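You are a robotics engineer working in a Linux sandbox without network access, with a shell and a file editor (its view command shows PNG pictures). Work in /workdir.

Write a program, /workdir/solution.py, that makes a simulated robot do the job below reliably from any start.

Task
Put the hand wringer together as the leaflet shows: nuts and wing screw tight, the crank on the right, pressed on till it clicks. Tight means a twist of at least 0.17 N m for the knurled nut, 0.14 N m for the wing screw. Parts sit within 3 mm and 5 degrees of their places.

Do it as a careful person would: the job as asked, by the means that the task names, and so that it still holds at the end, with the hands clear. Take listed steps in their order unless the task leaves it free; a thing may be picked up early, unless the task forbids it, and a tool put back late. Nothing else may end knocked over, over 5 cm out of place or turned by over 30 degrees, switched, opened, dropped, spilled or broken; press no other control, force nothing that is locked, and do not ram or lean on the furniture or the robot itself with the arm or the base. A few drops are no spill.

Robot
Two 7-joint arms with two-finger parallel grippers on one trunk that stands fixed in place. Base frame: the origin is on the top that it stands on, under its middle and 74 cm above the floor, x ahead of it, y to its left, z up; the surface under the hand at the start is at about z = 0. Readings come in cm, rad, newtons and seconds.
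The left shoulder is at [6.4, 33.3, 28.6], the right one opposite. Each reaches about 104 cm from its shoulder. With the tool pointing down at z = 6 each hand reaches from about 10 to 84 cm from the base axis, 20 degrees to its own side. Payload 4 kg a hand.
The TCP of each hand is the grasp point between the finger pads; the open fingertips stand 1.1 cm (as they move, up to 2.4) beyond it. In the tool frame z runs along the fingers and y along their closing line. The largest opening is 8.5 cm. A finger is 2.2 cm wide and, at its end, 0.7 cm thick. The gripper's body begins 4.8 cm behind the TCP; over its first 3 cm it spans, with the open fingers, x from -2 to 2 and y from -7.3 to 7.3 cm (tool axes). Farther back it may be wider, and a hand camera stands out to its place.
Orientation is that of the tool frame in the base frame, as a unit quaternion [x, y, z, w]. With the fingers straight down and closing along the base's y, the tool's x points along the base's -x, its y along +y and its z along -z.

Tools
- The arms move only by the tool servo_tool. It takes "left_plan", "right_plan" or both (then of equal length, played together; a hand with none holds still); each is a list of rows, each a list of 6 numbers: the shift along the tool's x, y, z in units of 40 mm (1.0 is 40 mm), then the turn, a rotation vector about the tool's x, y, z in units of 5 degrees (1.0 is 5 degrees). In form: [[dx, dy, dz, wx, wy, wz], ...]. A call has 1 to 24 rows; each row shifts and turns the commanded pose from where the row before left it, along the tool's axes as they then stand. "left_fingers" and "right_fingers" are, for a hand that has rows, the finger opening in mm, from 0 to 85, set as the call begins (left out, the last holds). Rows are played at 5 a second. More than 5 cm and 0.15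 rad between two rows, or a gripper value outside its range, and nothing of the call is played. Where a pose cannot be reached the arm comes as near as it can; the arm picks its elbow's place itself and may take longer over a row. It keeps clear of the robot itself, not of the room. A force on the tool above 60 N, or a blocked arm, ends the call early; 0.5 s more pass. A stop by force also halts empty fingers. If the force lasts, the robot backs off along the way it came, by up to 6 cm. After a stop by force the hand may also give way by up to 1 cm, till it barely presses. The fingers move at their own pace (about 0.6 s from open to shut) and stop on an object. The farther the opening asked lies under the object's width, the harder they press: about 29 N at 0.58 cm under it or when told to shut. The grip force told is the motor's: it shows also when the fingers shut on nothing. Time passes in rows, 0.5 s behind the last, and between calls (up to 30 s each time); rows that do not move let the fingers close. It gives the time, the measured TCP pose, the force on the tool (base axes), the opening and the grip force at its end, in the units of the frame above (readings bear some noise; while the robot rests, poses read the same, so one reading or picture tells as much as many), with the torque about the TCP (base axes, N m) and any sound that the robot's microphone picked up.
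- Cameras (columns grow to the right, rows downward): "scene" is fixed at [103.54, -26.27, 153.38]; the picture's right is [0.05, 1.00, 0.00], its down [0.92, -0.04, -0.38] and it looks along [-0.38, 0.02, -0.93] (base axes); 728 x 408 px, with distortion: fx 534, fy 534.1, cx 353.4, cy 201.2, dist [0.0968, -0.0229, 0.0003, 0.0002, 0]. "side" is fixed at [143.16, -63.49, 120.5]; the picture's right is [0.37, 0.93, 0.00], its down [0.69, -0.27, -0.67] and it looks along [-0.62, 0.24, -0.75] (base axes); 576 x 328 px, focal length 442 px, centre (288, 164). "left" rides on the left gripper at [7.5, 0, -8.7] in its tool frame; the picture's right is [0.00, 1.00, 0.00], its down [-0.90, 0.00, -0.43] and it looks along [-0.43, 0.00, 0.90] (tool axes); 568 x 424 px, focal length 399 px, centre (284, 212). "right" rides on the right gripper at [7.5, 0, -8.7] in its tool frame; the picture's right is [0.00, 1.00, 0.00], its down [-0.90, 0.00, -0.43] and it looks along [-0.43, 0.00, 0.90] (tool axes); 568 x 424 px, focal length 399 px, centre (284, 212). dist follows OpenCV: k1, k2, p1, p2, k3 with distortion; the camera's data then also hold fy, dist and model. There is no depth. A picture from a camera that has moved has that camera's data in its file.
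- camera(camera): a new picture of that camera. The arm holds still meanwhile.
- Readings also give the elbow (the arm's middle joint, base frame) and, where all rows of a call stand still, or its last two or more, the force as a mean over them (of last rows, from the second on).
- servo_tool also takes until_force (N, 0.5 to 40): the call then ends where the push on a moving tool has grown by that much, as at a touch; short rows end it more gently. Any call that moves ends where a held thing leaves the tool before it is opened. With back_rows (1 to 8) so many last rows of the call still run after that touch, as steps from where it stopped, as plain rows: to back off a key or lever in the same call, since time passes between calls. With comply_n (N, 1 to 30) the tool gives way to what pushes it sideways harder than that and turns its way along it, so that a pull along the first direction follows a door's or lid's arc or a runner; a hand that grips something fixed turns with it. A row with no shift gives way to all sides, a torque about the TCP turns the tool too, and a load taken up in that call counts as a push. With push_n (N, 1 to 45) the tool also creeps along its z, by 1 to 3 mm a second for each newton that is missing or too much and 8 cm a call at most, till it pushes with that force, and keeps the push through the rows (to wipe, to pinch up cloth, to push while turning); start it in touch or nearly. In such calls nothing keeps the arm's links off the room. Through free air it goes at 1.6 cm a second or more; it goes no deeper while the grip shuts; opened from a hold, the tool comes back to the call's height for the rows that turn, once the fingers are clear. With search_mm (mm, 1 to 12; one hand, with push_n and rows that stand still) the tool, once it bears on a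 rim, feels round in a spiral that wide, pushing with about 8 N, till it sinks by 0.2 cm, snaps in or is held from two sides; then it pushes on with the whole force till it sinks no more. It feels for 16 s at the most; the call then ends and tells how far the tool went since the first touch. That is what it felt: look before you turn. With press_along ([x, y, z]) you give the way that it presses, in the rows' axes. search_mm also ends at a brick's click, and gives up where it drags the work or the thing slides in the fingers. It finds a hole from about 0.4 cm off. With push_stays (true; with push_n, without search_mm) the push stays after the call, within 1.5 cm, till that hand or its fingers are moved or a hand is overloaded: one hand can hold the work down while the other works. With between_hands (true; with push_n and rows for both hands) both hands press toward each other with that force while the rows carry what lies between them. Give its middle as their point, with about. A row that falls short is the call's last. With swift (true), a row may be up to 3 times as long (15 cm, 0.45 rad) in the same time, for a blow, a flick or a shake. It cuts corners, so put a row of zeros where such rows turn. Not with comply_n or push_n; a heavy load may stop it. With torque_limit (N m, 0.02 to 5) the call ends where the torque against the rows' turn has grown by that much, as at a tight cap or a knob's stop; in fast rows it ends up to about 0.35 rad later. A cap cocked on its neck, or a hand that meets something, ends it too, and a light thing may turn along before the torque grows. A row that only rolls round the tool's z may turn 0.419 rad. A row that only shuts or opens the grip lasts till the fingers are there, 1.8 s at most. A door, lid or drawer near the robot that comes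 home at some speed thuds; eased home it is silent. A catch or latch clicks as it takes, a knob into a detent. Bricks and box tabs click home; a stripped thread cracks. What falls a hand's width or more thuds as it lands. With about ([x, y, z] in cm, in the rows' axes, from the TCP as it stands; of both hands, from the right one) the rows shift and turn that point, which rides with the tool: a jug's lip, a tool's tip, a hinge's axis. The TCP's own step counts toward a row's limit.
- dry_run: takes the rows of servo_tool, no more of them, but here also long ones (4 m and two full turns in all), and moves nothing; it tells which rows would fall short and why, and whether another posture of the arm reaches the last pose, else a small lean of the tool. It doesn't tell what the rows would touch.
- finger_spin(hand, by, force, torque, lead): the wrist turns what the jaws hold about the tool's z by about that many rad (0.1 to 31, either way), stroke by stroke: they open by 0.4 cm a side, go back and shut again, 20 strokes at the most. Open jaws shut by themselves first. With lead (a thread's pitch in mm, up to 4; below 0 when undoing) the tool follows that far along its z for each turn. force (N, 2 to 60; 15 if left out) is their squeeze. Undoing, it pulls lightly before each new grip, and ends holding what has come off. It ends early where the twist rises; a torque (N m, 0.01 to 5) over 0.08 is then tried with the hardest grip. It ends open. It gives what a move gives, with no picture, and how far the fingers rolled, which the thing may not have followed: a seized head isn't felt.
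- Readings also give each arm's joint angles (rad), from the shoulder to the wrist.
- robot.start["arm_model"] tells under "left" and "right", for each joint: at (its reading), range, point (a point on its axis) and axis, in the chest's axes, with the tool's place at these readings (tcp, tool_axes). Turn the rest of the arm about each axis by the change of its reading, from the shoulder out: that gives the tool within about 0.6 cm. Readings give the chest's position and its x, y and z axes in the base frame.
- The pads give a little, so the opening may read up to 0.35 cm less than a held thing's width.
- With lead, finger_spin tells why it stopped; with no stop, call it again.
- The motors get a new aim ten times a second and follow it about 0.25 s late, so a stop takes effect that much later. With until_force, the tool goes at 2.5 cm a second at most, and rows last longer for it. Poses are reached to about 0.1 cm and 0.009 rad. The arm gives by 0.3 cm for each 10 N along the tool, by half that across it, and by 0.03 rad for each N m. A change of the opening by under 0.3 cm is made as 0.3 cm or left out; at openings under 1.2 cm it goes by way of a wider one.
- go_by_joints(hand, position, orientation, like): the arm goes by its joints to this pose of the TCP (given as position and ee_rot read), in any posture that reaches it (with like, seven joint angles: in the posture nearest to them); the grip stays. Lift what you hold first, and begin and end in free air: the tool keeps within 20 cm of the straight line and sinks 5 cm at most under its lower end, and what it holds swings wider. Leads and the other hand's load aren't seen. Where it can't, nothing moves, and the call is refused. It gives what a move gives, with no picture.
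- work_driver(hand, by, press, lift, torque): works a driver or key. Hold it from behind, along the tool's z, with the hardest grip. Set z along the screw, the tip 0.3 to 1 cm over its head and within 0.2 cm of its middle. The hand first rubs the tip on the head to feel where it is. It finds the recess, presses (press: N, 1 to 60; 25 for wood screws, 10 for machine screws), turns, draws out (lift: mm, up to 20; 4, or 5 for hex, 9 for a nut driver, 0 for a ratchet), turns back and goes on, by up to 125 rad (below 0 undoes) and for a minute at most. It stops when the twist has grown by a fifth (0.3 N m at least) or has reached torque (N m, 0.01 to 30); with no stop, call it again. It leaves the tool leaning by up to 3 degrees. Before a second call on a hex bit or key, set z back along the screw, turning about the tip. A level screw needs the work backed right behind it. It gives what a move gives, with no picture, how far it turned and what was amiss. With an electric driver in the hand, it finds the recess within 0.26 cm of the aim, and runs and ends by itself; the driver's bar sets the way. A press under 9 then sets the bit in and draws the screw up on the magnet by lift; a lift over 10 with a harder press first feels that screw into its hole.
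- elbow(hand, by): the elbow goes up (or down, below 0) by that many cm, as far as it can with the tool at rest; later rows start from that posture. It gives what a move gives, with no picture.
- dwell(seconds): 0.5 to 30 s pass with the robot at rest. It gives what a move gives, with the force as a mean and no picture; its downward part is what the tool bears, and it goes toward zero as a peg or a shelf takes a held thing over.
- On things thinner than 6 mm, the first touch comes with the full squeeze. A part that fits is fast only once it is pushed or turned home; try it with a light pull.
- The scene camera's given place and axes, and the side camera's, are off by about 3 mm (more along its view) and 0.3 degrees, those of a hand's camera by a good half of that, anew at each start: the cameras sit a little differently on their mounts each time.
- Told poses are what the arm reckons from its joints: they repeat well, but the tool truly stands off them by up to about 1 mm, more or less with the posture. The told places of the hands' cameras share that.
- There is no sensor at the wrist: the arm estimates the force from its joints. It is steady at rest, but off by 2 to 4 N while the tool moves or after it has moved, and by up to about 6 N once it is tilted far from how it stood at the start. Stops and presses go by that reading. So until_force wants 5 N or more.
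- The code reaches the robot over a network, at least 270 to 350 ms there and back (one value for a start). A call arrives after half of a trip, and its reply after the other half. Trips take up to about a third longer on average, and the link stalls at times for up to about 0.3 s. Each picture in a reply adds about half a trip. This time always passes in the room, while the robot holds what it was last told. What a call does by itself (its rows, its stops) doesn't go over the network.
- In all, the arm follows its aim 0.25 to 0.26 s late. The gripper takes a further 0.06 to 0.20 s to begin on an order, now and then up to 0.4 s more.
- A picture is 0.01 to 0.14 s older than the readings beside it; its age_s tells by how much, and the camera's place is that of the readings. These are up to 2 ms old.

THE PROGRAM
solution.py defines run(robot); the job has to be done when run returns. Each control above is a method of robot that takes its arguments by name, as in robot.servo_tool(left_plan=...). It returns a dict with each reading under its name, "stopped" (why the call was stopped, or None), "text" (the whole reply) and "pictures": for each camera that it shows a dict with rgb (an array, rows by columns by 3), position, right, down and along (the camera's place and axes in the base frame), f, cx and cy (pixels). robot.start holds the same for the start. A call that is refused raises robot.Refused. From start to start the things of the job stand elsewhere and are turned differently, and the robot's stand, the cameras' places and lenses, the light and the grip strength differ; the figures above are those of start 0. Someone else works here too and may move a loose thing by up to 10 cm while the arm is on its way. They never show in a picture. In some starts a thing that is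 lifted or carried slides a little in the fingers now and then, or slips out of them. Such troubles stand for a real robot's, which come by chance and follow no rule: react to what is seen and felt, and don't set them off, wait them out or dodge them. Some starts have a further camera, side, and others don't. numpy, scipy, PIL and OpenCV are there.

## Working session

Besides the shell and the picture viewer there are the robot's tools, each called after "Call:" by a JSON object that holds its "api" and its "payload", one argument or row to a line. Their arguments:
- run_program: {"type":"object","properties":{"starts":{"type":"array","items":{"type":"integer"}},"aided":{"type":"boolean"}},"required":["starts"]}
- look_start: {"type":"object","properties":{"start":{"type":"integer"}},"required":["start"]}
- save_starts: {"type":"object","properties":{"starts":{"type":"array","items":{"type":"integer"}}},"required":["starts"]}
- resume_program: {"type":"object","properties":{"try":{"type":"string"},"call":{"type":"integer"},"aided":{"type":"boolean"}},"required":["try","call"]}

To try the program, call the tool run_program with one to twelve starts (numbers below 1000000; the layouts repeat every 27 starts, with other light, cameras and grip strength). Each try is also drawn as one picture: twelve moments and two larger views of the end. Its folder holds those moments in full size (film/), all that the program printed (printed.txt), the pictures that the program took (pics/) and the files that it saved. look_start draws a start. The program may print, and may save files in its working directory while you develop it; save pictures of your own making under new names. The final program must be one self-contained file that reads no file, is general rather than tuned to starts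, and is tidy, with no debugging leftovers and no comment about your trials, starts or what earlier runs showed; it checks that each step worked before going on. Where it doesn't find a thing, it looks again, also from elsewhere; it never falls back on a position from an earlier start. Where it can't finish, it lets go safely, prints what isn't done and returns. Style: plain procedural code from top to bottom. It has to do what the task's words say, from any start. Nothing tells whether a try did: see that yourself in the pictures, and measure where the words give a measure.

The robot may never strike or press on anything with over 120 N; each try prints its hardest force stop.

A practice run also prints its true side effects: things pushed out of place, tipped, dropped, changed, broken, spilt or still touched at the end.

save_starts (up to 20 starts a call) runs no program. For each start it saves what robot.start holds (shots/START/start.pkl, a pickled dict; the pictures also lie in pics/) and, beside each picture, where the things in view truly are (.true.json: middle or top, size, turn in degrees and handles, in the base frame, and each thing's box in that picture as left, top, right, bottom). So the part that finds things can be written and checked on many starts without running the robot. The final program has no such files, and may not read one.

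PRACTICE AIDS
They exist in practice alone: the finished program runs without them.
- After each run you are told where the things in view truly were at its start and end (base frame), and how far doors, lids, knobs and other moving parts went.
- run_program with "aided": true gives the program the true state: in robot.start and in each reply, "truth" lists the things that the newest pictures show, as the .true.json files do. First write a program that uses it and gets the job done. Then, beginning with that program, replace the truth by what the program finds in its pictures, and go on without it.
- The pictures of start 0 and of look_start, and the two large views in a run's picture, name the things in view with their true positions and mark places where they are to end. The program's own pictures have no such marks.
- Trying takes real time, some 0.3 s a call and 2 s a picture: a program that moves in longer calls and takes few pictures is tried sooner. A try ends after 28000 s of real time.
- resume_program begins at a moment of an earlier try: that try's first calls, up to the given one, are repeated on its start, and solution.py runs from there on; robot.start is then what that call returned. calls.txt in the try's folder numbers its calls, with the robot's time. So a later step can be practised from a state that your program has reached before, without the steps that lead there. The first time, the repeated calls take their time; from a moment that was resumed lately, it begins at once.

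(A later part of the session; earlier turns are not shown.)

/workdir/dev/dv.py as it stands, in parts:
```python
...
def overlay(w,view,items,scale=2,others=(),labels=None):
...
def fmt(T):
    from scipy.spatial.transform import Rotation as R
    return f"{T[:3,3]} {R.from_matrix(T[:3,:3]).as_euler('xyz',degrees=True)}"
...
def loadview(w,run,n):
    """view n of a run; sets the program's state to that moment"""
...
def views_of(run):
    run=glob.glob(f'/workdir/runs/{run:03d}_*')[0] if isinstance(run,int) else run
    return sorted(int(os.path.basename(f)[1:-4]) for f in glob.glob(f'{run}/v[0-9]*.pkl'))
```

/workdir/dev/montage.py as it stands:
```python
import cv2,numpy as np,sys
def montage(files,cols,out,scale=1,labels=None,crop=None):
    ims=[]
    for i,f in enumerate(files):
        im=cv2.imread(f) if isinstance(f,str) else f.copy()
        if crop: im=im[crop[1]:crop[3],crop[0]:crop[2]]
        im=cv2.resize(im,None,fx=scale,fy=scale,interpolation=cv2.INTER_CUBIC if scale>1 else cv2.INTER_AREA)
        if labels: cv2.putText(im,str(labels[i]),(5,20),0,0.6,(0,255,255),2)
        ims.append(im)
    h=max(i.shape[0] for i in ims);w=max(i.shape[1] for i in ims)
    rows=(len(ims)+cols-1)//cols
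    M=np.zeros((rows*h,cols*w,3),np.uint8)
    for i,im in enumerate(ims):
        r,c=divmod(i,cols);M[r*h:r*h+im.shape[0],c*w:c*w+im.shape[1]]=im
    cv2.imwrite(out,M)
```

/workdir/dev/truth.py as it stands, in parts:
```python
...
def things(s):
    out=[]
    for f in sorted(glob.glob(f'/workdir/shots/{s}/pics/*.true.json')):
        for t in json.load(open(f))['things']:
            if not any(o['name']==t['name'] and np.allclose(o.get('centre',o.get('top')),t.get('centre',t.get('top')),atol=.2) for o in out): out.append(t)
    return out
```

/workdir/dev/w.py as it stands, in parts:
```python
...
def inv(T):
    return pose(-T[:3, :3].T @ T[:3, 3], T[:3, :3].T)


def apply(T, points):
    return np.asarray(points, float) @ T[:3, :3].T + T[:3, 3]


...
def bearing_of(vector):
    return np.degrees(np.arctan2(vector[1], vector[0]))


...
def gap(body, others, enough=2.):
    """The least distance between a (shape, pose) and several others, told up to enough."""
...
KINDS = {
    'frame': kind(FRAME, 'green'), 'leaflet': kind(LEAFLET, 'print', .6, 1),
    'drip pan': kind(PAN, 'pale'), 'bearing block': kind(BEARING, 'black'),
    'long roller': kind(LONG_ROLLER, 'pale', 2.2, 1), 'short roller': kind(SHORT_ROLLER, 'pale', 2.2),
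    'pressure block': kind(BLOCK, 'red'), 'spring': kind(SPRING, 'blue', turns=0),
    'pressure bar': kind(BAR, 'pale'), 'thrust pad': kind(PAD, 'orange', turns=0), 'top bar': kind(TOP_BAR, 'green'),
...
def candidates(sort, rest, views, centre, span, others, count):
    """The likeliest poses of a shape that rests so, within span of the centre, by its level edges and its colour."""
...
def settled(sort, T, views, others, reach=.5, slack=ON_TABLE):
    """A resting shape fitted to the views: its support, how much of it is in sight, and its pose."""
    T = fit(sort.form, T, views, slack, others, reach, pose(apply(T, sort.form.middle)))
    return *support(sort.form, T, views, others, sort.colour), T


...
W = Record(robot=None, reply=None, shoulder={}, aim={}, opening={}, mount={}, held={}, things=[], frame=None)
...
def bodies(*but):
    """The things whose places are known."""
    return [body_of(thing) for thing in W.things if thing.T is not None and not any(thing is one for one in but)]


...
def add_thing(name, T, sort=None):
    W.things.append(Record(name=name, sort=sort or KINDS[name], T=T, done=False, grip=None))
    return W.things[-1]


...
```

Call:
{"api": "run_program", "payload": {
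  "starts": [2,9,20,14,6,8]
}}

```text
start 2: the program ran to its end; ended at 62 s after 34 calls; force stops 0; side effects: none; picture: runs/010_start2/film.png
truly, at the start (base frame, cm): drip pan middle [30.6, 6.8, 0.8], turned 136.0 degrees; bearing block middle [19.5, -36.6, 2.8], turned 109.0 degrees; bearing block middle [16.1, -19.8, 2.8], turned 135.0 degrees; long roller middle [67.3, -40.2, 2.2], turned -135.0 degrees; short roller middle [42.6, -15.4, 2.2], turned -135.0 degrees; pressure block middle [27.0, -16.7, 1.5], turned 132.0 degrees; pressure block middle [19.8, -15.4, 1.5], turned 144.0 degrees; coil spring middle [11.3, -8.4, 1.1], turned 103.0 degrees; coil spring middle [15.5, -5.0, 1.1], turned 172.0 degrees; pressure bar middle [55.1, -11.1, 0.8], turned 135.0 degrees; thrust pad middle [27.9, -9.4, 0.5], turned 114.0 degrees; top bar middle [78.8, -38.6, 1.0], turned 134.0 degrees; feed board middle [68.9, -52.3, 0.6], turned 137.0 degrees; feed board middle [54.2, -54.3, 0.6], turned 147.0 degrees; knurled nut middle [7.5, -13.6, 0.8], turned 159.0 degrees; knurled nut middle [18.2, 5.7, 0.8], turned 157.0 degrees
truly, at the end (base frame, cm): drip pan middle [30.6, 6.8, 0.8], turned 136.0 degrees; bearing block middle [19.5, -36.6, 2.8], turned 109.0 degrees; bearing block middle [16.1, -19.8, 2.8], turned 135.0 degrees; long roller middle [67.3, -40.2, 2.2], turned -135.0 degrees; short roller middle [42.6, -15.4, 2.2], turned -135.0 degrees; pressure block middle [27.0, -16.7, 1.5], turned 132.0 degrees; pressure block middle [19.8, -15.4, 1.5], turned 144.0 degrees; coil spring middle [11.3, -8.4, 1.1], turned 103.0 degrees; coil spring middle [15.5, -5.0, 1.1], turned 172.0 degrees; pressure bar middle [55.1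, -11.1, 0.8], turned 135.0 degrees; thrust pad middle [27.9, -9.4, 0.5], turned 114.0 degrees; top bar middle [78.8, -38.6, 1.0], turned 134.0 degrees; feed board middle [68.9, -52.3, 0.6], turned 137.0 degrees; feed board middle [54.2, -54.3, 0.6], turned 147.0 degrees; knurled nut middle [7.5, -13.6, 0.8], turned 159.0 degrees; knurled nut middle [18.2, 5.7, 0.8], turned 157.0 degrees

start 9: the program ran to its end; ended at 66 s after 34 calls; force stops 0; side effects: none; picture: runs/010_start9/film.png
truly, at the start (base frame, cm): drip pan middle [30.0, 8.1, 0.8], turned 129.0 degrees; bearing block middle [22.2, -31.4, 2.8], turned 132.0 degrees; bearing block middle [10.0, -21.3, 2.8], turned 142.0 degrees; long roller middle [67.3, -40.2, 2.2], turned -135.0 degrees; short roller middle [42.6, -15.4, 2.2], turned -135.0 degrees; pressure block middle [17.8, -19.1, 1.5], turned 134.0 degrees; pressure block middle [18.5, -10.8, 1.5], turned 130.0 degrees; coil spring middle [12.8, -14.0, 1.1], turned 141.0 degrees; coil spring middle [10.0, -4.6, 1.1], turned 109.0 degrees; pressure bar middle [52.8, -11.0, 0.8], turned 142.0 degrees; thrust pad middle [25.7, -12.5, 0.5], turned 140.0 degrees; top bar middle [75.5, -34.0, 1.0], turned 133.0 degrees; feed board middle [67.8, -53.5, 0.6], turned 140.0 degrees; feed board middle [56.4, -56.7, 0.6], turned 136.0 degrees; knurled nut middle [4.7, -24.9, 0.8], turned 113.0 degrees; knurled nut middle [18.8, 6.5, 0.8], turned 160.0 degrees
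truly, at the end (base frame, cm): drip pan middle [30.0, 8.1, 0.8], turned 129.0 degrees; bearing block middle [22.2, -31.4, 2.8], turned 132.0 degrees; bearing block middle [10.0, -21.3, 2.8], turned 142.0 degrees; long roller middle [67.3, -40.2, 2.2], turned -135.0 degrees; short roller middle [42.6, -15.4, 2.2], turned -135.0 degrees; pressure block middle [17.8, -19.1, 1.5], turned 134.0 degrees; pressure block middle [18.5, -10.8, 1.5], turned 130.0 degrees; coil spring middle [12.8, -14.0, 1.1], turned 141.0 degrees; coil spring middle [10.0, -4.6, 1.1], turned 109.0 degrees; pressure bar middle [52.8, -11.0, 0.8], turned 142.0 degrees; thrust pad middle [25.7, -12.5, 0.5], turned 140.0 degrees; top bar middle [75.5, -34.0, 1.0], turned 133.0 degrees; feed board middle [67.8, -53.5, 0.6], turned 140.0 degrees; feed board middle [56.4, -56.7, 0.6], turned 136.0 degrees; knurled nut middle [4.7, -24.9, 0.8], turned 113.0 degrees; knurled nut middle [18.8, 6.5, 0.8], turned 160.0 degrees

start 20: the program ran to its end; ended at 62 s after 34 calls; force stops 0; side effects: none; picture: runs/010_start20/film.png
truly, at the start (base frame, cm): drip pan middle [29.4, 9.5, 0.8], turned 126.0 degrees; bearing block middle [23.7, -33.6, 2.8], turned 164.0 degrees; bearing block middle [17.3, -24.5, 2.8], turned 144.0 degrees; long roller middle [67.3, -40.2, 2.2], turned -135.0 degrees; short roller middle [42.6, -15.4, 2.2], turned -135.0 degrees; pressure block middle [25.3, -18.4, 1.5], turned 114.0 degrees; pressure block middle [16.3, -12.4, 1.5], turned 103.0 degrees; coil spring middle [13.1, -5.3, 1.1], turned 101.0 degrees; coil spring middle [4.6, -14.2, 1.1], turned 149.0 degrees; pressure bar middle [55.7, -14.9, 0.8], turned 136.0 degrees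; thrust pad middle [27.5, -11.5, 0.5], turned 159.0 degrees; top bar middle [78.6, -37.0, 1.0], turned 136.0 degrees; feed board middle [66.3, -50.6, 0.6], turned 143.0 degrees; feed board middle [59.8, -57.5, 0.6], turned 131.0 degrees; knurled nut middle [6.8, -23.1, 0.8], turned 106.0 degrees; knurled nut middle [15.9, 3.8, 0.8], turned 127.0 degrees
truly, at the end (base frame, cm): drip pan middle [29.4, 9.5, 0.8], turned 126.0 degrees; bearing block middle [23.7, -33.6, 2.8], turned 164.0 degrees; bearing block middle [17.3, -24.5, 2.8], turned 144.0 degrees; long roller middle [67.3, -40.2, 2.2], turned -135.0 degrees; short roller middle [42.6, -15.4, 2.2], turned -135.0 degrees; pressure block middle [25.3, -18.4, 1.5], turned 114.0 degrees; pressure block middle [16.3, -12.4, 1.5], turned 103.0 degrees; coil spring middle [13.1, -5.3, 1.1], turned 101.0 degrees; coil spring middle [4.6, -14.2, 1.1], turned 149.0 degrees; pressure bar middle [55.7, -14.9, 0.8], turned 136.0 degrees; thrust pad middle [27.5, -11.5, 0.5], turned 159.0 degrees; top bar middle [78.6, -37.0, 1.0], turned 136.0 degrees; feed board middle [66.3, -50.6, 0.6], turned 143.0 degrees; feed board middle [59.8, -57.5, 0.6], turned 131.0 degrees; knurled nut middle [6.8, -23.1, 0.8], turned 106.0 degrees; knurled nut middle [15.9, 3.8, 0.8], turned 127.0 degrees

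start 14: the program crashed; ended at 43 s after 21 calls; force stops 0; side effects: none; picture: runs/010_start14/film.png
truly, at the start (base frame, cm): drip pan middle [32.8, 9.4, 0.8], turned 135.0 degrees; bearing block middle [20.7, -36.8, 2.8], turned 157.0 degrees; bearing block middle [17.5, -24.3, 2.8], turned 101.0 degrees; long roller middle [67.3, -40.2, 2.2], turned -135.0 degrees; short roller middle [42.6, -15.4, 2.2], turned -135.0 degrees; pressure block middle [24.7, -20.4, 1.5], turned 110.0 degrees; pressure block middle [19.1, -14.8, 1.5], turned 160.0 degrees; coil spring middle [16.6, -9.4, 1.1], turned 109.0 degrees; coil spring middle [11.9, -5.3, 1.1], turned 126.0 degrees; pressure bar middle [52.1, -11.2, 0.8], turned 136.0 degrees; thrust pad middle [23.0, -11.6, 0.5], turned 135.0 degrees; top bar middle [78.6, -40.1, 1.0], turned 135.0 degrees; feed board middle [68.1, -53.9, 0.6], turned 135.0 degrees; feed board middle [60.8, -56.9, 0.6], turned 135.0 degrees; knurled nut middle [3.1, -23.5, 0.8], turned 175.0 degrees; knurled nut middle [15.5, 4.6, 0.8], turned 169.0 degrees
truly, at the end (base frame, cm): drip pan middle [32.8, 9.4, 0.8], turned 135.0 degrees; bearing block middle [20.7, -36.8, 2.8], turned 157.0 degrees; bearing block middle [17.5, -24.3, 2.8], turned 101.0 degrees; long roller middle [67.3, -40.2, 2.2], turned -135.0 degrees; short roller middle [42.6, -15.4, 2.2], turned -135.0 degrees; pressure block middle [24.7, -20.4, 1.5], turned 110.0 degrees; pressure block middle [19.1, -14.8, 1.5], turned 160.0 degrees; coil spring middle [16.6, -9.4, 1.1], turned 109.0 degrees; coil spring middle [11.9, -5.3, 1.1], turned 126.0 degrees; pressure bar middle [52.1, -11.2, 0.8], turned 136.0 degrees; thrust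 pad middle [23.0, -11.6, 0.5], turned 135.0 degrees; top bar middle [78.6, -40.1, 1.0], turned 135.0 degrees; feed board middle [68.1, -53.9, 0.6], turned 135.0 degrees; feed board middle [60.8, -56.9, 0.6], turned 135.0 degrees; knurled nut middle [3.1, -23.5, 0.8], turned 175.0 degrees; knurled nut middle [15.5, 4.6, 0.8], turned 169.0 degrees
solution.py:827: RuntimeWarning: Mean of empty slice.
  if hand == min(HANDS, key=lambda h: abs(np.linalg.norm((points.mean(0) - W.shoulder[h])[:2]) - 45)):
  ret = um.true_divide(
Traceback (most recent call last):
  File "solution.py", line 828, in run
    v = look(hand, points, 42 if hand == 'right' else 36, but=[W.frame] if (x, y) == (0, 0) else []); log(x, y, v is not None, W.reply[hand + '_joint angles'])
  File "solution.py", line 696, in look
    middle, others, options = (points.min(0) + points.max(0)) / 2, obstacles(hand), []
                               ~~~~~~~~~~^^^
ValueError: zero-size array to reduction operation minimum which has no identity

start 6: the program ran to its end; ended at 63 s after 34 calls; force stops 0; side effects: none; picture: runs/010_start6/film.png
truly, at the start (base frame, cm): drip pan middle [29.2, 7.7, 0.8], turned 135.0 degrees; bearing block middle [18.3, -36.9, 2.8], turned 115.0 degrees; bearing block middle [16.6, -21.9, 2.8], turned 151.0 degrees; long roller middle [67.3, -40.2, 2.2], turned -135.0 degrees; short roller middle [42.6, -15.4, 2.2], turned -135.0 degrees; pressure block middle [24.3, -20.2, 1.5], turned 146.0 degrees; pressure block middle [19.0, -12.8, 1.5], turned 139.0 degrees; coil spring middle [13.8, -11.6, 1.1], turned 132.0 degrees; coil spring middle [11.6, -8.7, 1.1], turned 165.0 degrees; pressure bar middle [53.1, -12.9, 0.8], turned 133.0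 degrees; thrust pad middle [28.1, -16.8, 0.5], turned 129.0 degrees; top bar middle [74.3, -37.0, 1.0], turned 135.0 degrees; feed board middle [66.7, -52.2, 0.6], turned 126.0 degrees; feed board middle [59.0, -58.5, 0.6], turned 136.0 degrees; knurled nut middle [5.2, -23.2, 0.8], turned 168.0 degrees; knurled nut middle [19.5, 1.0, 0.8], turned 148.0 degrees
truly, at the end (base frame, cm): drip pan middle [29.2, 7.7, 0.8], turned 135.0 degrees; bearing block middle [18.3, -36.9, 2.8], turned 115.0 degrees; bearing block middle [16.6, -21.9, 2.8], turned 151.0 degrees; long roller middle [67.3, -40.2, 2.2], turned -135.0 degrees; short roller middle [42.6, -15.4, 2.2], turned -135.0 degrees; pressure block middle [24.3, -20.2, 1.5], turned 146.0 degrees; pressure block middle [19.0, -12.8, 1.5], turned 139.0 degrees; coil spring middle [13.8, -11.6, 1.1], turned 132.0 degrees; coil spring middle [11.6, -8.7, 1.1], turned 165.0 degrees; pressure bar middle [53.1, -12.9, 0.8], turned 133.0 degrees; thrust pad middle [28.1, -16.8, 0.5], turned 129.0 degrees; top bar middle [74.3, -37.0, 1.0], turned 135.0 degrees; feed board middle [66.7, -52.2, 0.6], turned 126.0 degrees; feed board middle [59.0, -58.5, 0.6], turned 136.0 degrees; knurled nut middle [5.2, -23.2, 0.8], turned 168.0 degrees; knurled nut middle [19.5, 1.0, 0.8], turned 148.0 degrees

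start 8: the program ran to its end; ended at 64 s after 34 calls; force stops 0; side effects: none; picture: runs/010_start8/film.png
truly, at the start (base frame, cm): drip pan middle [31.3, 7.4, 0.8], turned 133.0 degrees; bearing block middle [14.0, -25.6, 2.8], turned 136.0 degrees; bearing block middle [13.3, -16.0, 2.8], turned 175.0 degrees; long roller middle [67.3, -40.2, 2.2], turned -135.0 degrees; short roller middle [42.6, -15.4, 2.2], turned -135.0 degrees; pressure block middle [19.7, -21.3, 1.5], turned 111.0 degrees; pressure block middle [18.1, -11.0, 1.5], turned 107.0 degrees; coil spring middle [23.3, -13.3, 1.1], turned 113.0 degrees; coil spring middle [1.1, -8.0, 1.1], turned 118.0 degrees; pressure bar middle [51.9, -11.0, 0.8], turned 141.0 degrees; thrust pad middle [25.8, -9.1, 0.5], turned 137.0 degrees; top bar middle [79.4, -40.1, 1.0], turned 127.0 degrees; feed board middle [61.2, -46.6, 0.6], turned 137.0 degrees; feed board middle [53.4, -62.1, 0.6], turned 125.0 degrees; knurled nut middle [9.2, -21.4, 0.8], turned 112.0 degrees; knurled nut middle [17.1, 7.7, 0.8], turned 117.0 degrees
truly, at the end (base frame, cm): drip pan middle [31.3, 7.4, 0.8], turned 133.0 degrees; bearing block middle [14.0, -25.6, 2.8], turned 136.0 degrees; bearing block middle [13.3, -16.0, 2.8], turned 175.0 degrees; long roller middle [67.3, -40.2, 2.2], turned -135.0 degrees; short roller middle [42.6, -15.4, 2.2], turned -135.0 degrees; pressure block middle [19.7, -21.3, 1.5], turned 111.0 degrees; pressure block middle [18.1, -11.0, 1.5], turned 107.0 degrees; coil spring middle [23.3, -13.3, 1.1], turned 113.0 degrees; coil spring middle [1.1, -8.0, 1.1], turned 118.0 degrees; pressure bar middle [51.9, -11.0, 0.8], turned 141.0 degrees; thrust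 pad middle [25.8, -9.1, 0.5], turned 137.0 degrees; top bar middle [79.4, -40.1, 1.0], turned 127.0 degrees; feed board middle [61.2, -46.6, 0.6], turned 137.0 degrees; feed board middle [53.4, -62.1, 0.6], turned 125.0 degrees; knurled nut middle [9.2, -21.4, 0.8], turned 112.0 degrees; knurled nut middle [17.1, 7.7, 0.8], turned 117.0 degrees
```

```bash
cd /workdir; ls runs; grep -h -E "leaflet|False|dry|stopped" runs/01[0-9]*/log.txt | cut -c1-260
```

```text
003_start0
004_start0
005_start0
006_start0
007_start0
008_start3
009_start3
010_start14
010_start2
010_start20
010_start6
010_start8
010_start9
leaflet (np.float64(0.9078260869565218), 0.9863013698630136) [-30.08  15.73   0.37] [  0.26  -0.02 -13.68]
leaflet (np.float64(0.6925996204933587), 0.8858447488584474) [-28.29  18.51   0.68] [0.45 0.08 8.49]
leaflet (np.float64(0.39148936170212767), 1.0) [-35.38  16.53   0.44] [ 0.5  -0.3  13.65]
leaflet (np.float64(0.8625), 0.9574468085106383) [-34.67  21.59   0.25] [ 0.28  0.61 16.79]
leaflet (np.float64(0.7921635434412265), 0.9308510638297872) [-25.17  20.36   0.47] [ 0.4   0.15 -0.03]
leaflet (np.float64(0.8938679245283019), 0.8949771689497716) [-27.47  17.4    0.66] [ 0.27  0.05 12.28]
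```

```bash
cd /workdir/dev; cat > t4.py <<'E'
from dv import *
import w,truth
from w import *
NAME={'spring':'coil spring'}
def tr(s,name):
    return [(np.array(t['centre']),t['yaw']) for t in truth.things(s) if t['name']==NAME.get(name,name) and 'centre' in t]
for run in sys.argv[1:]:
    s=int(run.split('start')[1]);run='/workdir/runs/'+run
    views=[loadview(w,run,n) for n in views_of(run)];hv=views[1:]
    F=W.frame
    for r in (1.2,.4): sc,iv,F.T=settled(F.sort,F.T,[v for v in hv if v.camera=='right'],[],r)
    print('==',s,'frame',round(sc,2),fmt(F.T),[round(v.grain,1) for v in views])
    L=W.things[1];k=L.sort
    sc,iv,L.T=max((settled(k,T,views,bodies(L),2) for T in candidates(k,k.rest,views,L.T[:2,3],25,bodies(L),8)),key=lambda r:r[0]);print('leaflet',round(sc,2),fmt(inv(F.T)@L.T))
    for name,n in (('top bar',1),('feed board',2),('short roller',2),('drip pan',1),('pressure bar',1),('crank',1),('pressure block',2),('spring',2),('thrust pad',1),('knurled nut',2),('bearing block',2),('wing screw',1)):
        k=KINDS[name];t=time.time()
        c=candidates(k,k.rest,hv,F.T[:2,3],55,bodies(),n+5);t1=time.time()-t
        r=sorted([(*settled(k,T,hv,bodies(),.5),i) for i,T in enumerate(c)],key=lambda r:-r[0])
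        out=[]
        for sc,iv,T,i in r[:n+2]:
            m=apply(T,k.form.middle);tt=tr(s,name)+(tr(s,'long roller') if 'roller' in name else [])
            d=min([(np.linalg.norm((m-p)[:2]),(bearing_of(T[:,0])-y+90)%180-90) for p,y in tt] or [(-1,0)])
            out.append(f"{sc:.2f}/{iv:.1f} #{i} "+(f"[{d[0]:.2f} {d[1]:.0f}]" if 0<=d[0]<1.5 else f"({m[0]:.1f},{m[1]:.1f})"))
        got=0
        for sc,iv,T,i in r:
            if got<n and gap((k.form,T),bodies())>-.3: add_thing(name,T);got+=1
        print(f'{name:15}',' | '.join(out),f'{t1:.1f} {time.time()-t:.1f}s')
    montage([overlay(w,v,bodies(W.frame),1) for v in hv],3,f'/workdir/v/s{s}.png')
E
python t4.py 010_start2 010_start9 > /tmp/a.txt & python t4.py 010_start20 010_start6 010_start8 > /tmp/b.txt; wait; cat /tmp/a.txt /tmp/b.txt
```

```text
== 2 frame 0.86 [ 39.51 -31.11   0.17] [  0.07  -0.07 134.95] [np.float32(6.6), np.float32(2.9), np.float32(2.7), np.float32(3.0), np.float32(2.5), np.float32(3.5), np.float32(2.8), np.float32(3.6), np.float32(3.1), np.float32(3.3)]
leaflet 0.55 [-28.19  17.69   0.48] [-0.07 -0.09  7.17]
top bar         0.96/1.0 #0 [0.24 0] | 0.50/1.0 #2 (77.3,-37.5) | 0.49/1.0 #1 (79.9,-40.2) 0.5 0.8s
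feed board      0.99/1.0 #1 [0.17 -1] | 0.98/1.0 #0 [0.18 -0] | 0.77/0.9 #2 (52.2,-53.1) | 0.73/0.8 #6 (50.2,-51.7) 0.3 0.8s
short roller    0.86/1.0 #1 [0.90 90] | 0.85/1.0 #0 [0.15 90] | 0.65/1.0 #6 [1.10 90] | 0.48/1.0 #4 (40.9,-13.9) 0.3 0.8s
drip pan        0.76/1.0 #0 [0.42 0] | 0.49/0.9 #4 (53.6,-7.9) | 0.37/0.9 #1 (53.0,-53.9) 0.2 0.6s
pressure bar    0.92/1.0 #0 [0.16 0] | 0.65/1.0 #1 (53.3,-9.6) | 0.56/1.0 #3 (56.3,-13.0) 0.3 0.8s
crank           0.16/0.7 #3 (72.8,-33.1) | 0.16/0.8 #1 (71.1,-32.0) | 0.11/1.0 #2 (23.7,-0.9) 1.1 1.9s
pressure block  0.83/1.0 #0 [0.04 -0] | 0.80/1.0 #1 [0.08 -0] | 0.20/1.0 #5 (18.2,-15.7) | 0.17/1.0 #2 (26.4,-18.2) 2.5 3.6s
spring          0.88/1.0 #0 [0.05 21] | 0.84/1.0 #1 [0.04 72] | 0.00/0.6 #2 (78.3,-38.9) | 0.00/0.6 #3 (19.6,-15.9) 1.9 2.7s
thrust pad      0.99/1.0 #0 [0.10 64] | 0.40/0.7 #4 (44.5,17.3) | 0.26/1.0 #1 (45.9,9.0) 2.1 2.5s
knurled nut     0.92/0.9 #0 [0.07 20] | 0.90/0.9 #1 [0.08 23] | 0.58/0.2 #5 (41.7,-44.5) | 0.47/0.8 #2 (27.9,-9.5) 1.6 2.3s
bearing block   0.89/0.9 #0 [0.11 -0] | 0.84/1.0 #1 [0.05 0] | 0.48/0.9 #4 (17.5,-37.1) | 0.39/0.9 #5 [1.22 0] 2.6 3.7s
wing screw      0.66/0.9 #0 (5.7,-7.1) | 0.31/0.7 #3 (16.6,-19.7) | 0.23/0.7 #4 (-9.2,7.1) 1.8 2.3s
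== 9 frame 0.84 [ 39.59 -31.06   0.06] [  0.03  -0.04 134.91] [np.float32(4.3), np.float32(3.0), np.float32(2.8), np.float32(2.9), np.float32(2.7), np.float32(3.8), np.float32(2.8), np.float32(3.5), np.float32(3.2), np.float32(3.4)]
leaflet 0.39 [-29.86  27.46   0.61] [  -0.57   -0.08 -168.9 ]
top bar         0.94/1.0 #0 [0.01 0] | 0.48/1.0 #2 (74.3,-32.7) | 0.39/1.0 #3 (73.2,-31.5) 0.5 0.8s
feed board      0.98/1.0 #1 [0.05 -0] | 0.97/1.0 #0 [0.07 -0] | 0.72/1.0 #2 (54.3,-54.7) | 0.69/1.0 #3 (57.9,-58.2) 0.3 0.8s
short roller    0.84/1.0 #1 [0.94 90] | 0.75/1.0 #0 [0.09 -90] | 0.63/1.0 #2 [1.09 90] | 0.41/1.0 #5 (44.4,-17.3) 0.3 0.9s
drip pan        0.71/1.0 #0 [0.23 -0] | 0.34/1.0 #5 (67.4,-53.5) | 0.24/1.0 #1 (55.6,-55.7) 0.2 0.6s
pressure bar    0.79/1.0 #0 [0.19 0] | 0.63/1.0 #1 (55.4,-13.1) | 0.61/1.0 #2 (50.8,-9.5) 0.3 0.9s
crank           0.25/0.8 #0 (68.3,-27.0) | 0.23/0.8 #4 (69.2,-27.9) | 0.12/1.0 #2 (38.9,-58.6) 1.4 1.9s
pressure block  0.62/1.0 #0 [0.13 -0] | 0.61/1.0 #1 [0.14 -0] | 0.17/1.0 #3 [1.38 -84] | 0.16/1.0 #2 [1.43 -25] 2.9 3.9s
spring          0.78/1.0 #0 [0.17 68] | 0.69/1.0 #1 [0.17 30] | 0.50/0.3 #5 (75.1,-49.3) | 0.00/0.6 #2 (75.7,-33.6) 2.2 2.8s
thrust pad      0.82/1.0 #0 [0.15 39] | 0.34/0.8 #3 (43.8,17.4) | 0.34/1.0 #2 (44.5,11.3) 2.3 2.8s
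knurled nut     0.93/0.9 #0 [0.12 18] | 0.68/0.3 #2 (28.1,-79.8) | 0.62/0.9 #1 [0.22 71] | 0.33/0.8 #3 (32.6,-60.3) 1.6 2.1s
bearing block   0.62/1.0 #0 [0.23 1] | 0.61/1.0 #1 [0.12 -0] | 0.35/0.7 #4 (-13.0,7.6) | 0.27/1.0 #5 (8.4,-23.1) 2.5 3.4s
wing screw      0.60/0.9 #0 (5.5,-7.1) | 0.33/0.6 #2 (10.6,-21.6) | 0.21/0.5 #3 (22.3,-31.5) 1.8 2.4s
== 20 frame 0.81 [ 39.63 -31.21   0.06] [ -0.02   0.15 134.95] [np.float32(5.4), np.float32(5.1), np.float32(4.6), np.float32(5.0), np.float32(4.9), np.float32(5.2), np.float32(5.0), np.float32(2.7), np.float32(2.3), np.float32(2.3)]
leaflet 0.44 [-32.43  29.26   0.5 ] [  -0.15    0.21 -166.56]
top bar         0.95/1.0 #0 [0.22 -0] | 0.37/1.0 #1 [0.83 1] | 0.37/1.0 #3 (76.6,-35.2) 0.4 0.7s
feed board      0.99/1.0 #1 [0.11 -0] | 0.97/1.0 #0 [0.11 0] | 0.69/1.0 #3 (67.6,-51.7) | 0.66/1.0 #6 (60.8,-58.8) 0.3 0.8s
short roller    0.84/1.0 #1 [1.08 90] | 0.84/1.0 #0 [0.16 90] | 0.62/1.0 #2 [0.94 90] | 0.51/1.0 #5 (40.6,-13.5) 0.3 0.7s
drip pan        0.63/1.0 #0 [0.29 -1] | 0.45/1.0 #2 (66.2,-50.9) | 0.43/0.8 #4 (64.4,-54.4) 0.2 0.7s
pressure bar    0.79/1.0 #0 [0.26 0] | 0.66/1.0 #3 (53.9,-13.2) | 0.57/1.0 #2 (57.4,-17.3) 0.3 0.7s
crank           0.18/1.0 #5 (40.4,-65.0) | 0.15/1.0 #1 (44.3,-65.5) | 0.15/1.0 #4 (50.5,-74.6) 0.9 1.3s
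pressure block  0.72/1.0 #0 [0.15 0] | 0.71/1.0 #1 [0.10 -0] | 0.26/1.0 #5 [1.22 -0] | 0.18/0.3 #6 (69.9,-12.5) 2.7 3.6s
spring          0.85/1.0 #0 [0.14 65] | 0.74/1.0 #1 [0.10 28] | 0.00/0.5 #2 (78.2,-37.3) | 0.00/0.6 #3 (25.1,-19.3) 1.4 1.9s
thrust pad      0.98/1.0 #0 [0.13 18] | 0.38/1.0 #1 (41.8,13.6) | 0.37/1.0 #2 (49.5,10.8) 2.1 2.6s
knurled nut     0.89/0.9 #0 [0.19 51] | 0.83/0.9 #1 [0.14 76] | 0.74/0.3 #3 (78.8,-37.1) | 0.48/0.8 #2 (27.5,-11.6) 1.5 2.1s
bearing block   0.78/1.0 #1 [0.12 0] | 0.76/1.0 #0 [0.14 -0] | 0.25/1.0 #4 (18.7,-25.4) | 0.24/0.9 #6 (23.0,-35.4) 2.7 3.8s
wing screw      0.66/0.9 #0 (5.8,-7.2) | 0.39/0.6 #1 (23.9,-34.2) | 0.35/0.6 #4 (18.5,-24.1) 1.9 2.6s
== 6 frame 0.89 [ 39.56 -30.94   0.12] [ -0.08  -0.07 134.96] [np.float32(3.9), np.float32(3.0), np.float32(2.4), np.float32(2.6), np.float32(3.0), np.float32(3.4), np.float32(3.0), np.float32(4.1), np.float32(3.8), np.float32(4.0)]
leaflet 0.73 [-34.82  21.22   0.5 ] [ 0.48  0.04 16.68]
top bar         0.96/1.0 #0 [0.15 0] | 0.51/1.0 #1 (75.5,-38.1) | 0.47/1.0 #2 (72.3,-35.0) 0.5 0.9s
feed board      0.80/1.0 #1 [0.22 0] | 0.71/1.0 #0 [0.17 -0] | 0.49/1.0 #4 (57.3,-56.8) | 0.43/1.0 #3 (67.9,-53.8) 0.4 0.8s
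short roller    0.87/1.0 #1 [0.83 90] | 0.79/1.0 #0 [0.12 -90] | 0.43/1.0 #4 (40.6,-13.4) | 0.34/0.9 #2 (40.8,-16.7) 0.3 0.9s
drip pan        0.71/1.0 #0 [0.25 -0] | 0.27/1.0 #3 (58.8,-58.4) | 0.22/0.9 #2 (42.2,-15.0) 0.2 0.6s
pressure bar    0.87/1.0 #0 [0.12 1] | 0.69/1.0 #5 (51.6,-11.2) | 0.60/1.0 #1 (54.7,-15.0) 0.3 0.7s
crank           0.24/0.8 #0 (66.6,-29.9) | 0.19/0.7 #5 (64.7,-31.7) | 0.17/0.8 #3 (68.5,-31.5) 0.9 1.3s
pressure block  0.61/1.0 #0 [0.05 -1] | 0.58/1.0 #1 [0.07 0] | 0.22/1.0 #3 [1.30 78] | 0.22/1.0 #2 [1.49 -19] 2.3 3.5s
spring          0.89/0.2 #5 (62.0,-79.1) | 0.78/1.0 #1 [0.07 62] | 0.74/1.0 #0 [0.23 22] | 0.09/0.7 #6 (-15.7,10.2) 2.2 2.6s
thrust pad      0.82/1.0 #0 [0.06 56] | 0.32/0.8 #4 (44.6,17.5) | 0.22/0.9 #1 (41.8,21.4) 2.1 2.5s
knurled nut     1.00/0.2 #5 (45.0,-46.5) | 0.84/0.3 #2 (74.2,-36.7) | 0.79/0.9 #1 [0.15 18] | 0.76/0.9 #0 [0.14 12] 1.8 2.3s
bearing block   0.74/0.9 #1 [0.13 1] | 0.69/0.9 #0 [0.09 0] | 0.46/0.9 #2 (16.8,-37.4) | 0.31/1.0 #6 (15.4,-23.3) 2.6 3.6s
wing screw      0.61/0.9 #0 (5.7,-7.0) | 0.32/0.6 #4 (-12.9,6.5) | 0.22/0.8 #2 (50.4,-17.9) 2.4 2.8s
== 8 frame 0.83 [ 39.65 -31.09  -0.03] [ -0.17  -0.08 135.  ] [np.float32(5.1), np.float32(3.7), np.float32(3.6), np.float32(3.4), np.float32(3.3), np.float32(4.0), np.float32(3.5), np.float32(3.6), np.float32(3.6), np.float32(3.6)]
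leaflet 0.9 [-25.28  20.34   0.62] [ 0.59  0.1  -0.05]
top bar         0.93/1.0 #0 [0.11 -0] | 0.44/1.0 #2 (78.4,-38.7) | 0.28/1.0 #1 (80.3,-41.6) 0.5 0.9s
feed board      0.97/1.0 #0 [0.09 0] | 0.94/1.0 #1 [0.07 -0] | 0.80/0.8 #3 (59.7,-45.1) | 0.66/1.0 #2 (52.4,-60.5) 0.3 0.9s
short roller    0.86/1.0 #0 [0.02 90] | 0.80/1.0 #1 [1.01 -90] | 0.62/1.0 #3 [0.99 -90] | 0.49/1.0 #4 (40.8,-13.6) 0.3 1.0s
drip pan        0.63/1.0 #0 [0.47 -1] | 0.46/1.0 #1 (32.0,5.6) | 0.20/0.9 #5 (42.0,-15.6) 0.2 0.7s
pressure bar    0.79/1.0 #0 [0.17 1] | 0.66/0.9 #4 (47.6,-7.9) | 0.64/1.0 #1 (49.8,-9.6) 0.3 0.9s
crank           0.19/0.7 #3 (85.4,-47.9) | 0.18/0.8 #0 (72.8,-32.1) | 0.14/0.9 #4 (83.4,-45.7) 1.0 1.4s
pressure block  0.77/1.0 #1 [0.06 -0] | 0.76/1.0 #0 [0.01 -1] | 0.28/1.0 #2 [1.46 -1] | 0.22/1.0 #4 (16.6,-11.4) 1.6 2.3s
spring          0.93/1.0 #1 [0.05 62] | 0.83/1.0 #0 [0.07 65] | 0.04/1.0 #3 [1.45 62] | 0.00/0.6 #2 (79.1,-40.2) 0.9 1.3s
thrust pad      0.74/1.0 #0 [0.03 42] | 0.47/0.7 #5 (43.4,17.5) | 0.31/1.0 #1 (37.6,18.3) 0.9 1.3s
knurled nut     0.93/0.8 #1 [0.08 64] | 0.89/0.9 #0 [0.03 69] | 0.20/0.6 #5 (23.6,-25.1) | 0.11/0.7 #3 (56.0,-39.5) 0.7 1.2s
bearing block   0.83/1.0 #1 [0.03 -0] | 0.82/0.9 #0 [0.06 -0] | 0.26/0.9 #2 (5.3,-7.5) | 0.26/0.9 #5 (11.8,-16.1) 1.4 2.2s
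wing screw      0.72/0.8 #0 (5.7,-7.1) | 0.44/0.7 #2 (12.5,-25.9) | 0.37/0.8 #3 (-3.3,-3.9) 1.3 1.7s
```

```bash
cd /workdir && ls -la . src dev runs && wc -l src/*
```

```text
.:
total 84
drwxr-xr-x  9 agent agent  4096 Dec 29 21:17 .
drwxr-xr-x 22 root  root   4096 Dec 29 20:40 ..
drwxr-xr-x  3 agent agent  4096 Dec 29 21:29 dev
drwxr-xr-x  2 agent agent  4096 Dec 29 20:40 pics
drwxr-xr-x 15 agent agent  4096 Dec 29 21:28 runs
drwxr-xr-x 29 agent agent  4096 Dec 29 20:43 shots
-rw-r--r--  1 agent agent 41106 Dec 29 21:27 solution.py
drwxr-xr-x  2 agent agent  4096 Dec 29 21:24 src
drwxr-xr-x  3 agent agent  4096 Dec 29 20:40 start0
drwxr-xr-x  2 agent agent  4096 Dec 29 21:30 v

dev:
total 132
drwxr-xr-x 3 agent agent  4096 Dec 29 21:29 .
drwxr-xr-x 9 agent agent  4096 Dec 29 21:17 ..
drwxr-xr-x 2 agent agent  4096 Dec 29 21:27 __pycache__
-rwxr-xr-x 1 agent agent   169 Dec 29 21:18 build.sh
-rw-r--r-- 1 agent agent  2670 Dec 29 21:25 dv.py
-rw-r--r-- 1 agent agent  2674 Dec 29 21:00 fitfing.py
-rw-r--r-- 1 agent agent  3618 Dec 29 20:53 fitgeo.py
-rw-r--r-- 1 agent agent  7186 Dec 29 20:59 geo.pkl
-rw-r--r-- 1 agent agent  1162 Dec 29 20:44 geo.py
-rw-r--r-- 1 agent agent  3021 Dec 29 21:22 hook.py
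-rw-r--r-- 1 agent agent  1425 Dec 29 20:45 kin.py
-rw-r--r-- 1 agent agent  2533 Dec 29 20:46 lib.py
-rw-r--r-- 1 agent agent  4312 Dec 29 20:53 models.py
-rw-r--r-- 1 agent agent   726 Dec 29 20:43 montage.py
-rw-r--r-- 1 agent agent   796 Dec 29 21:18 t1.py
-rw-r--r-- 1 agent agent   269 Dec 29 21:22 t2.py
-rw-r--r-- 1 agent agent   676 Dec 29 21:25 t3.py
-rw-r--r-- 1 agent agent  1860 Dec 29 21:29 t4.py
-rw-r--r-- 1 agent agent   352 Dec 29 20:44 truth.py
-rw-r--r-- 1 agent agent  5480 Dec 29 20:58 vis.py
-rw-r--r-- 1 agent agent 36834 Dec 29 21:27 w.py
-rw-r--r-- 1 agent agent  1251 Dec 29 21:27 x_survey.py

runs:
total 60
drwxr-xr-x 15 agent agent 4096 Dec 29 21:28 .
drwxr-xr-x  9 agent agent 4096 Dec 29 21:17 ..
drwxr-xr-x  4 agent agent 4096 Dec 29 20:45 003_start0
drwxr-xr-x  4 agent agent 4096 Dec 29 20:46 004_start0
drwxr-xr-x  4 agent agent 4096 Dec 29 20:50 005_start0
drwxr-xr-x  4 agent agent 4096 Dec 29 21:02 006_start0
drwxr-xr-x  4 agent agent 4096 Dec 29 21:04 007_start0
drwxr-xr-x  4 agent agent 4096 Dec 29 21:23 008_start3
drwxr-xr-x  4 agent agent 4096 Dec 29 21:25 009_start3
drwxr-xr-x  4 agent agent 4096 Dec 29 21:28 010_start14
drwxr-xr-x  4 agent agent 4096 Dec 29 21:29 010_start2
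drwxr-xr-x  4 agent agent 4096 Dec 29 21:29 010_start20
drwxr-xr-x  4 agent agent 4096 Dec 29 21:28 010_start6
drwxr-xr-x  4 agent agent 4096 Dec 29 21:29 010_start8
drwxr-xr-x  4 agent agent 4096 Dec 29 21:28 010_start9

src:
total 52
drwxr-xr-x 2 agent agent  4096 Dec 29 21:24 .
drwxr-xr-x 9 agent agent  4096 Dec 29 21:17 ..
-rw-r--r-- 1 agent agent  6843 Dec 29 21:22 a_geometry.py
-rw-r--r-- 1 agent agent  6283 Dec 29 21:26 b_parts.py
-rw-r--r-- 1 agent agent 12171 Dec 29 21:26 c_seeing.py
-rw-r--r-- 1 agent agent  9853 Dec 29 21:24 d_moving.py
-rw-r--r-- 1 agent agent  1684 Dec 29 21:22 e_knowing.py
  178 src/a_geometry.py
   99 src/b_parts.py
  215 src/c_seeing.py
  224 src/d_moving.py
   36 src/e_knowing.py
  752 total
```

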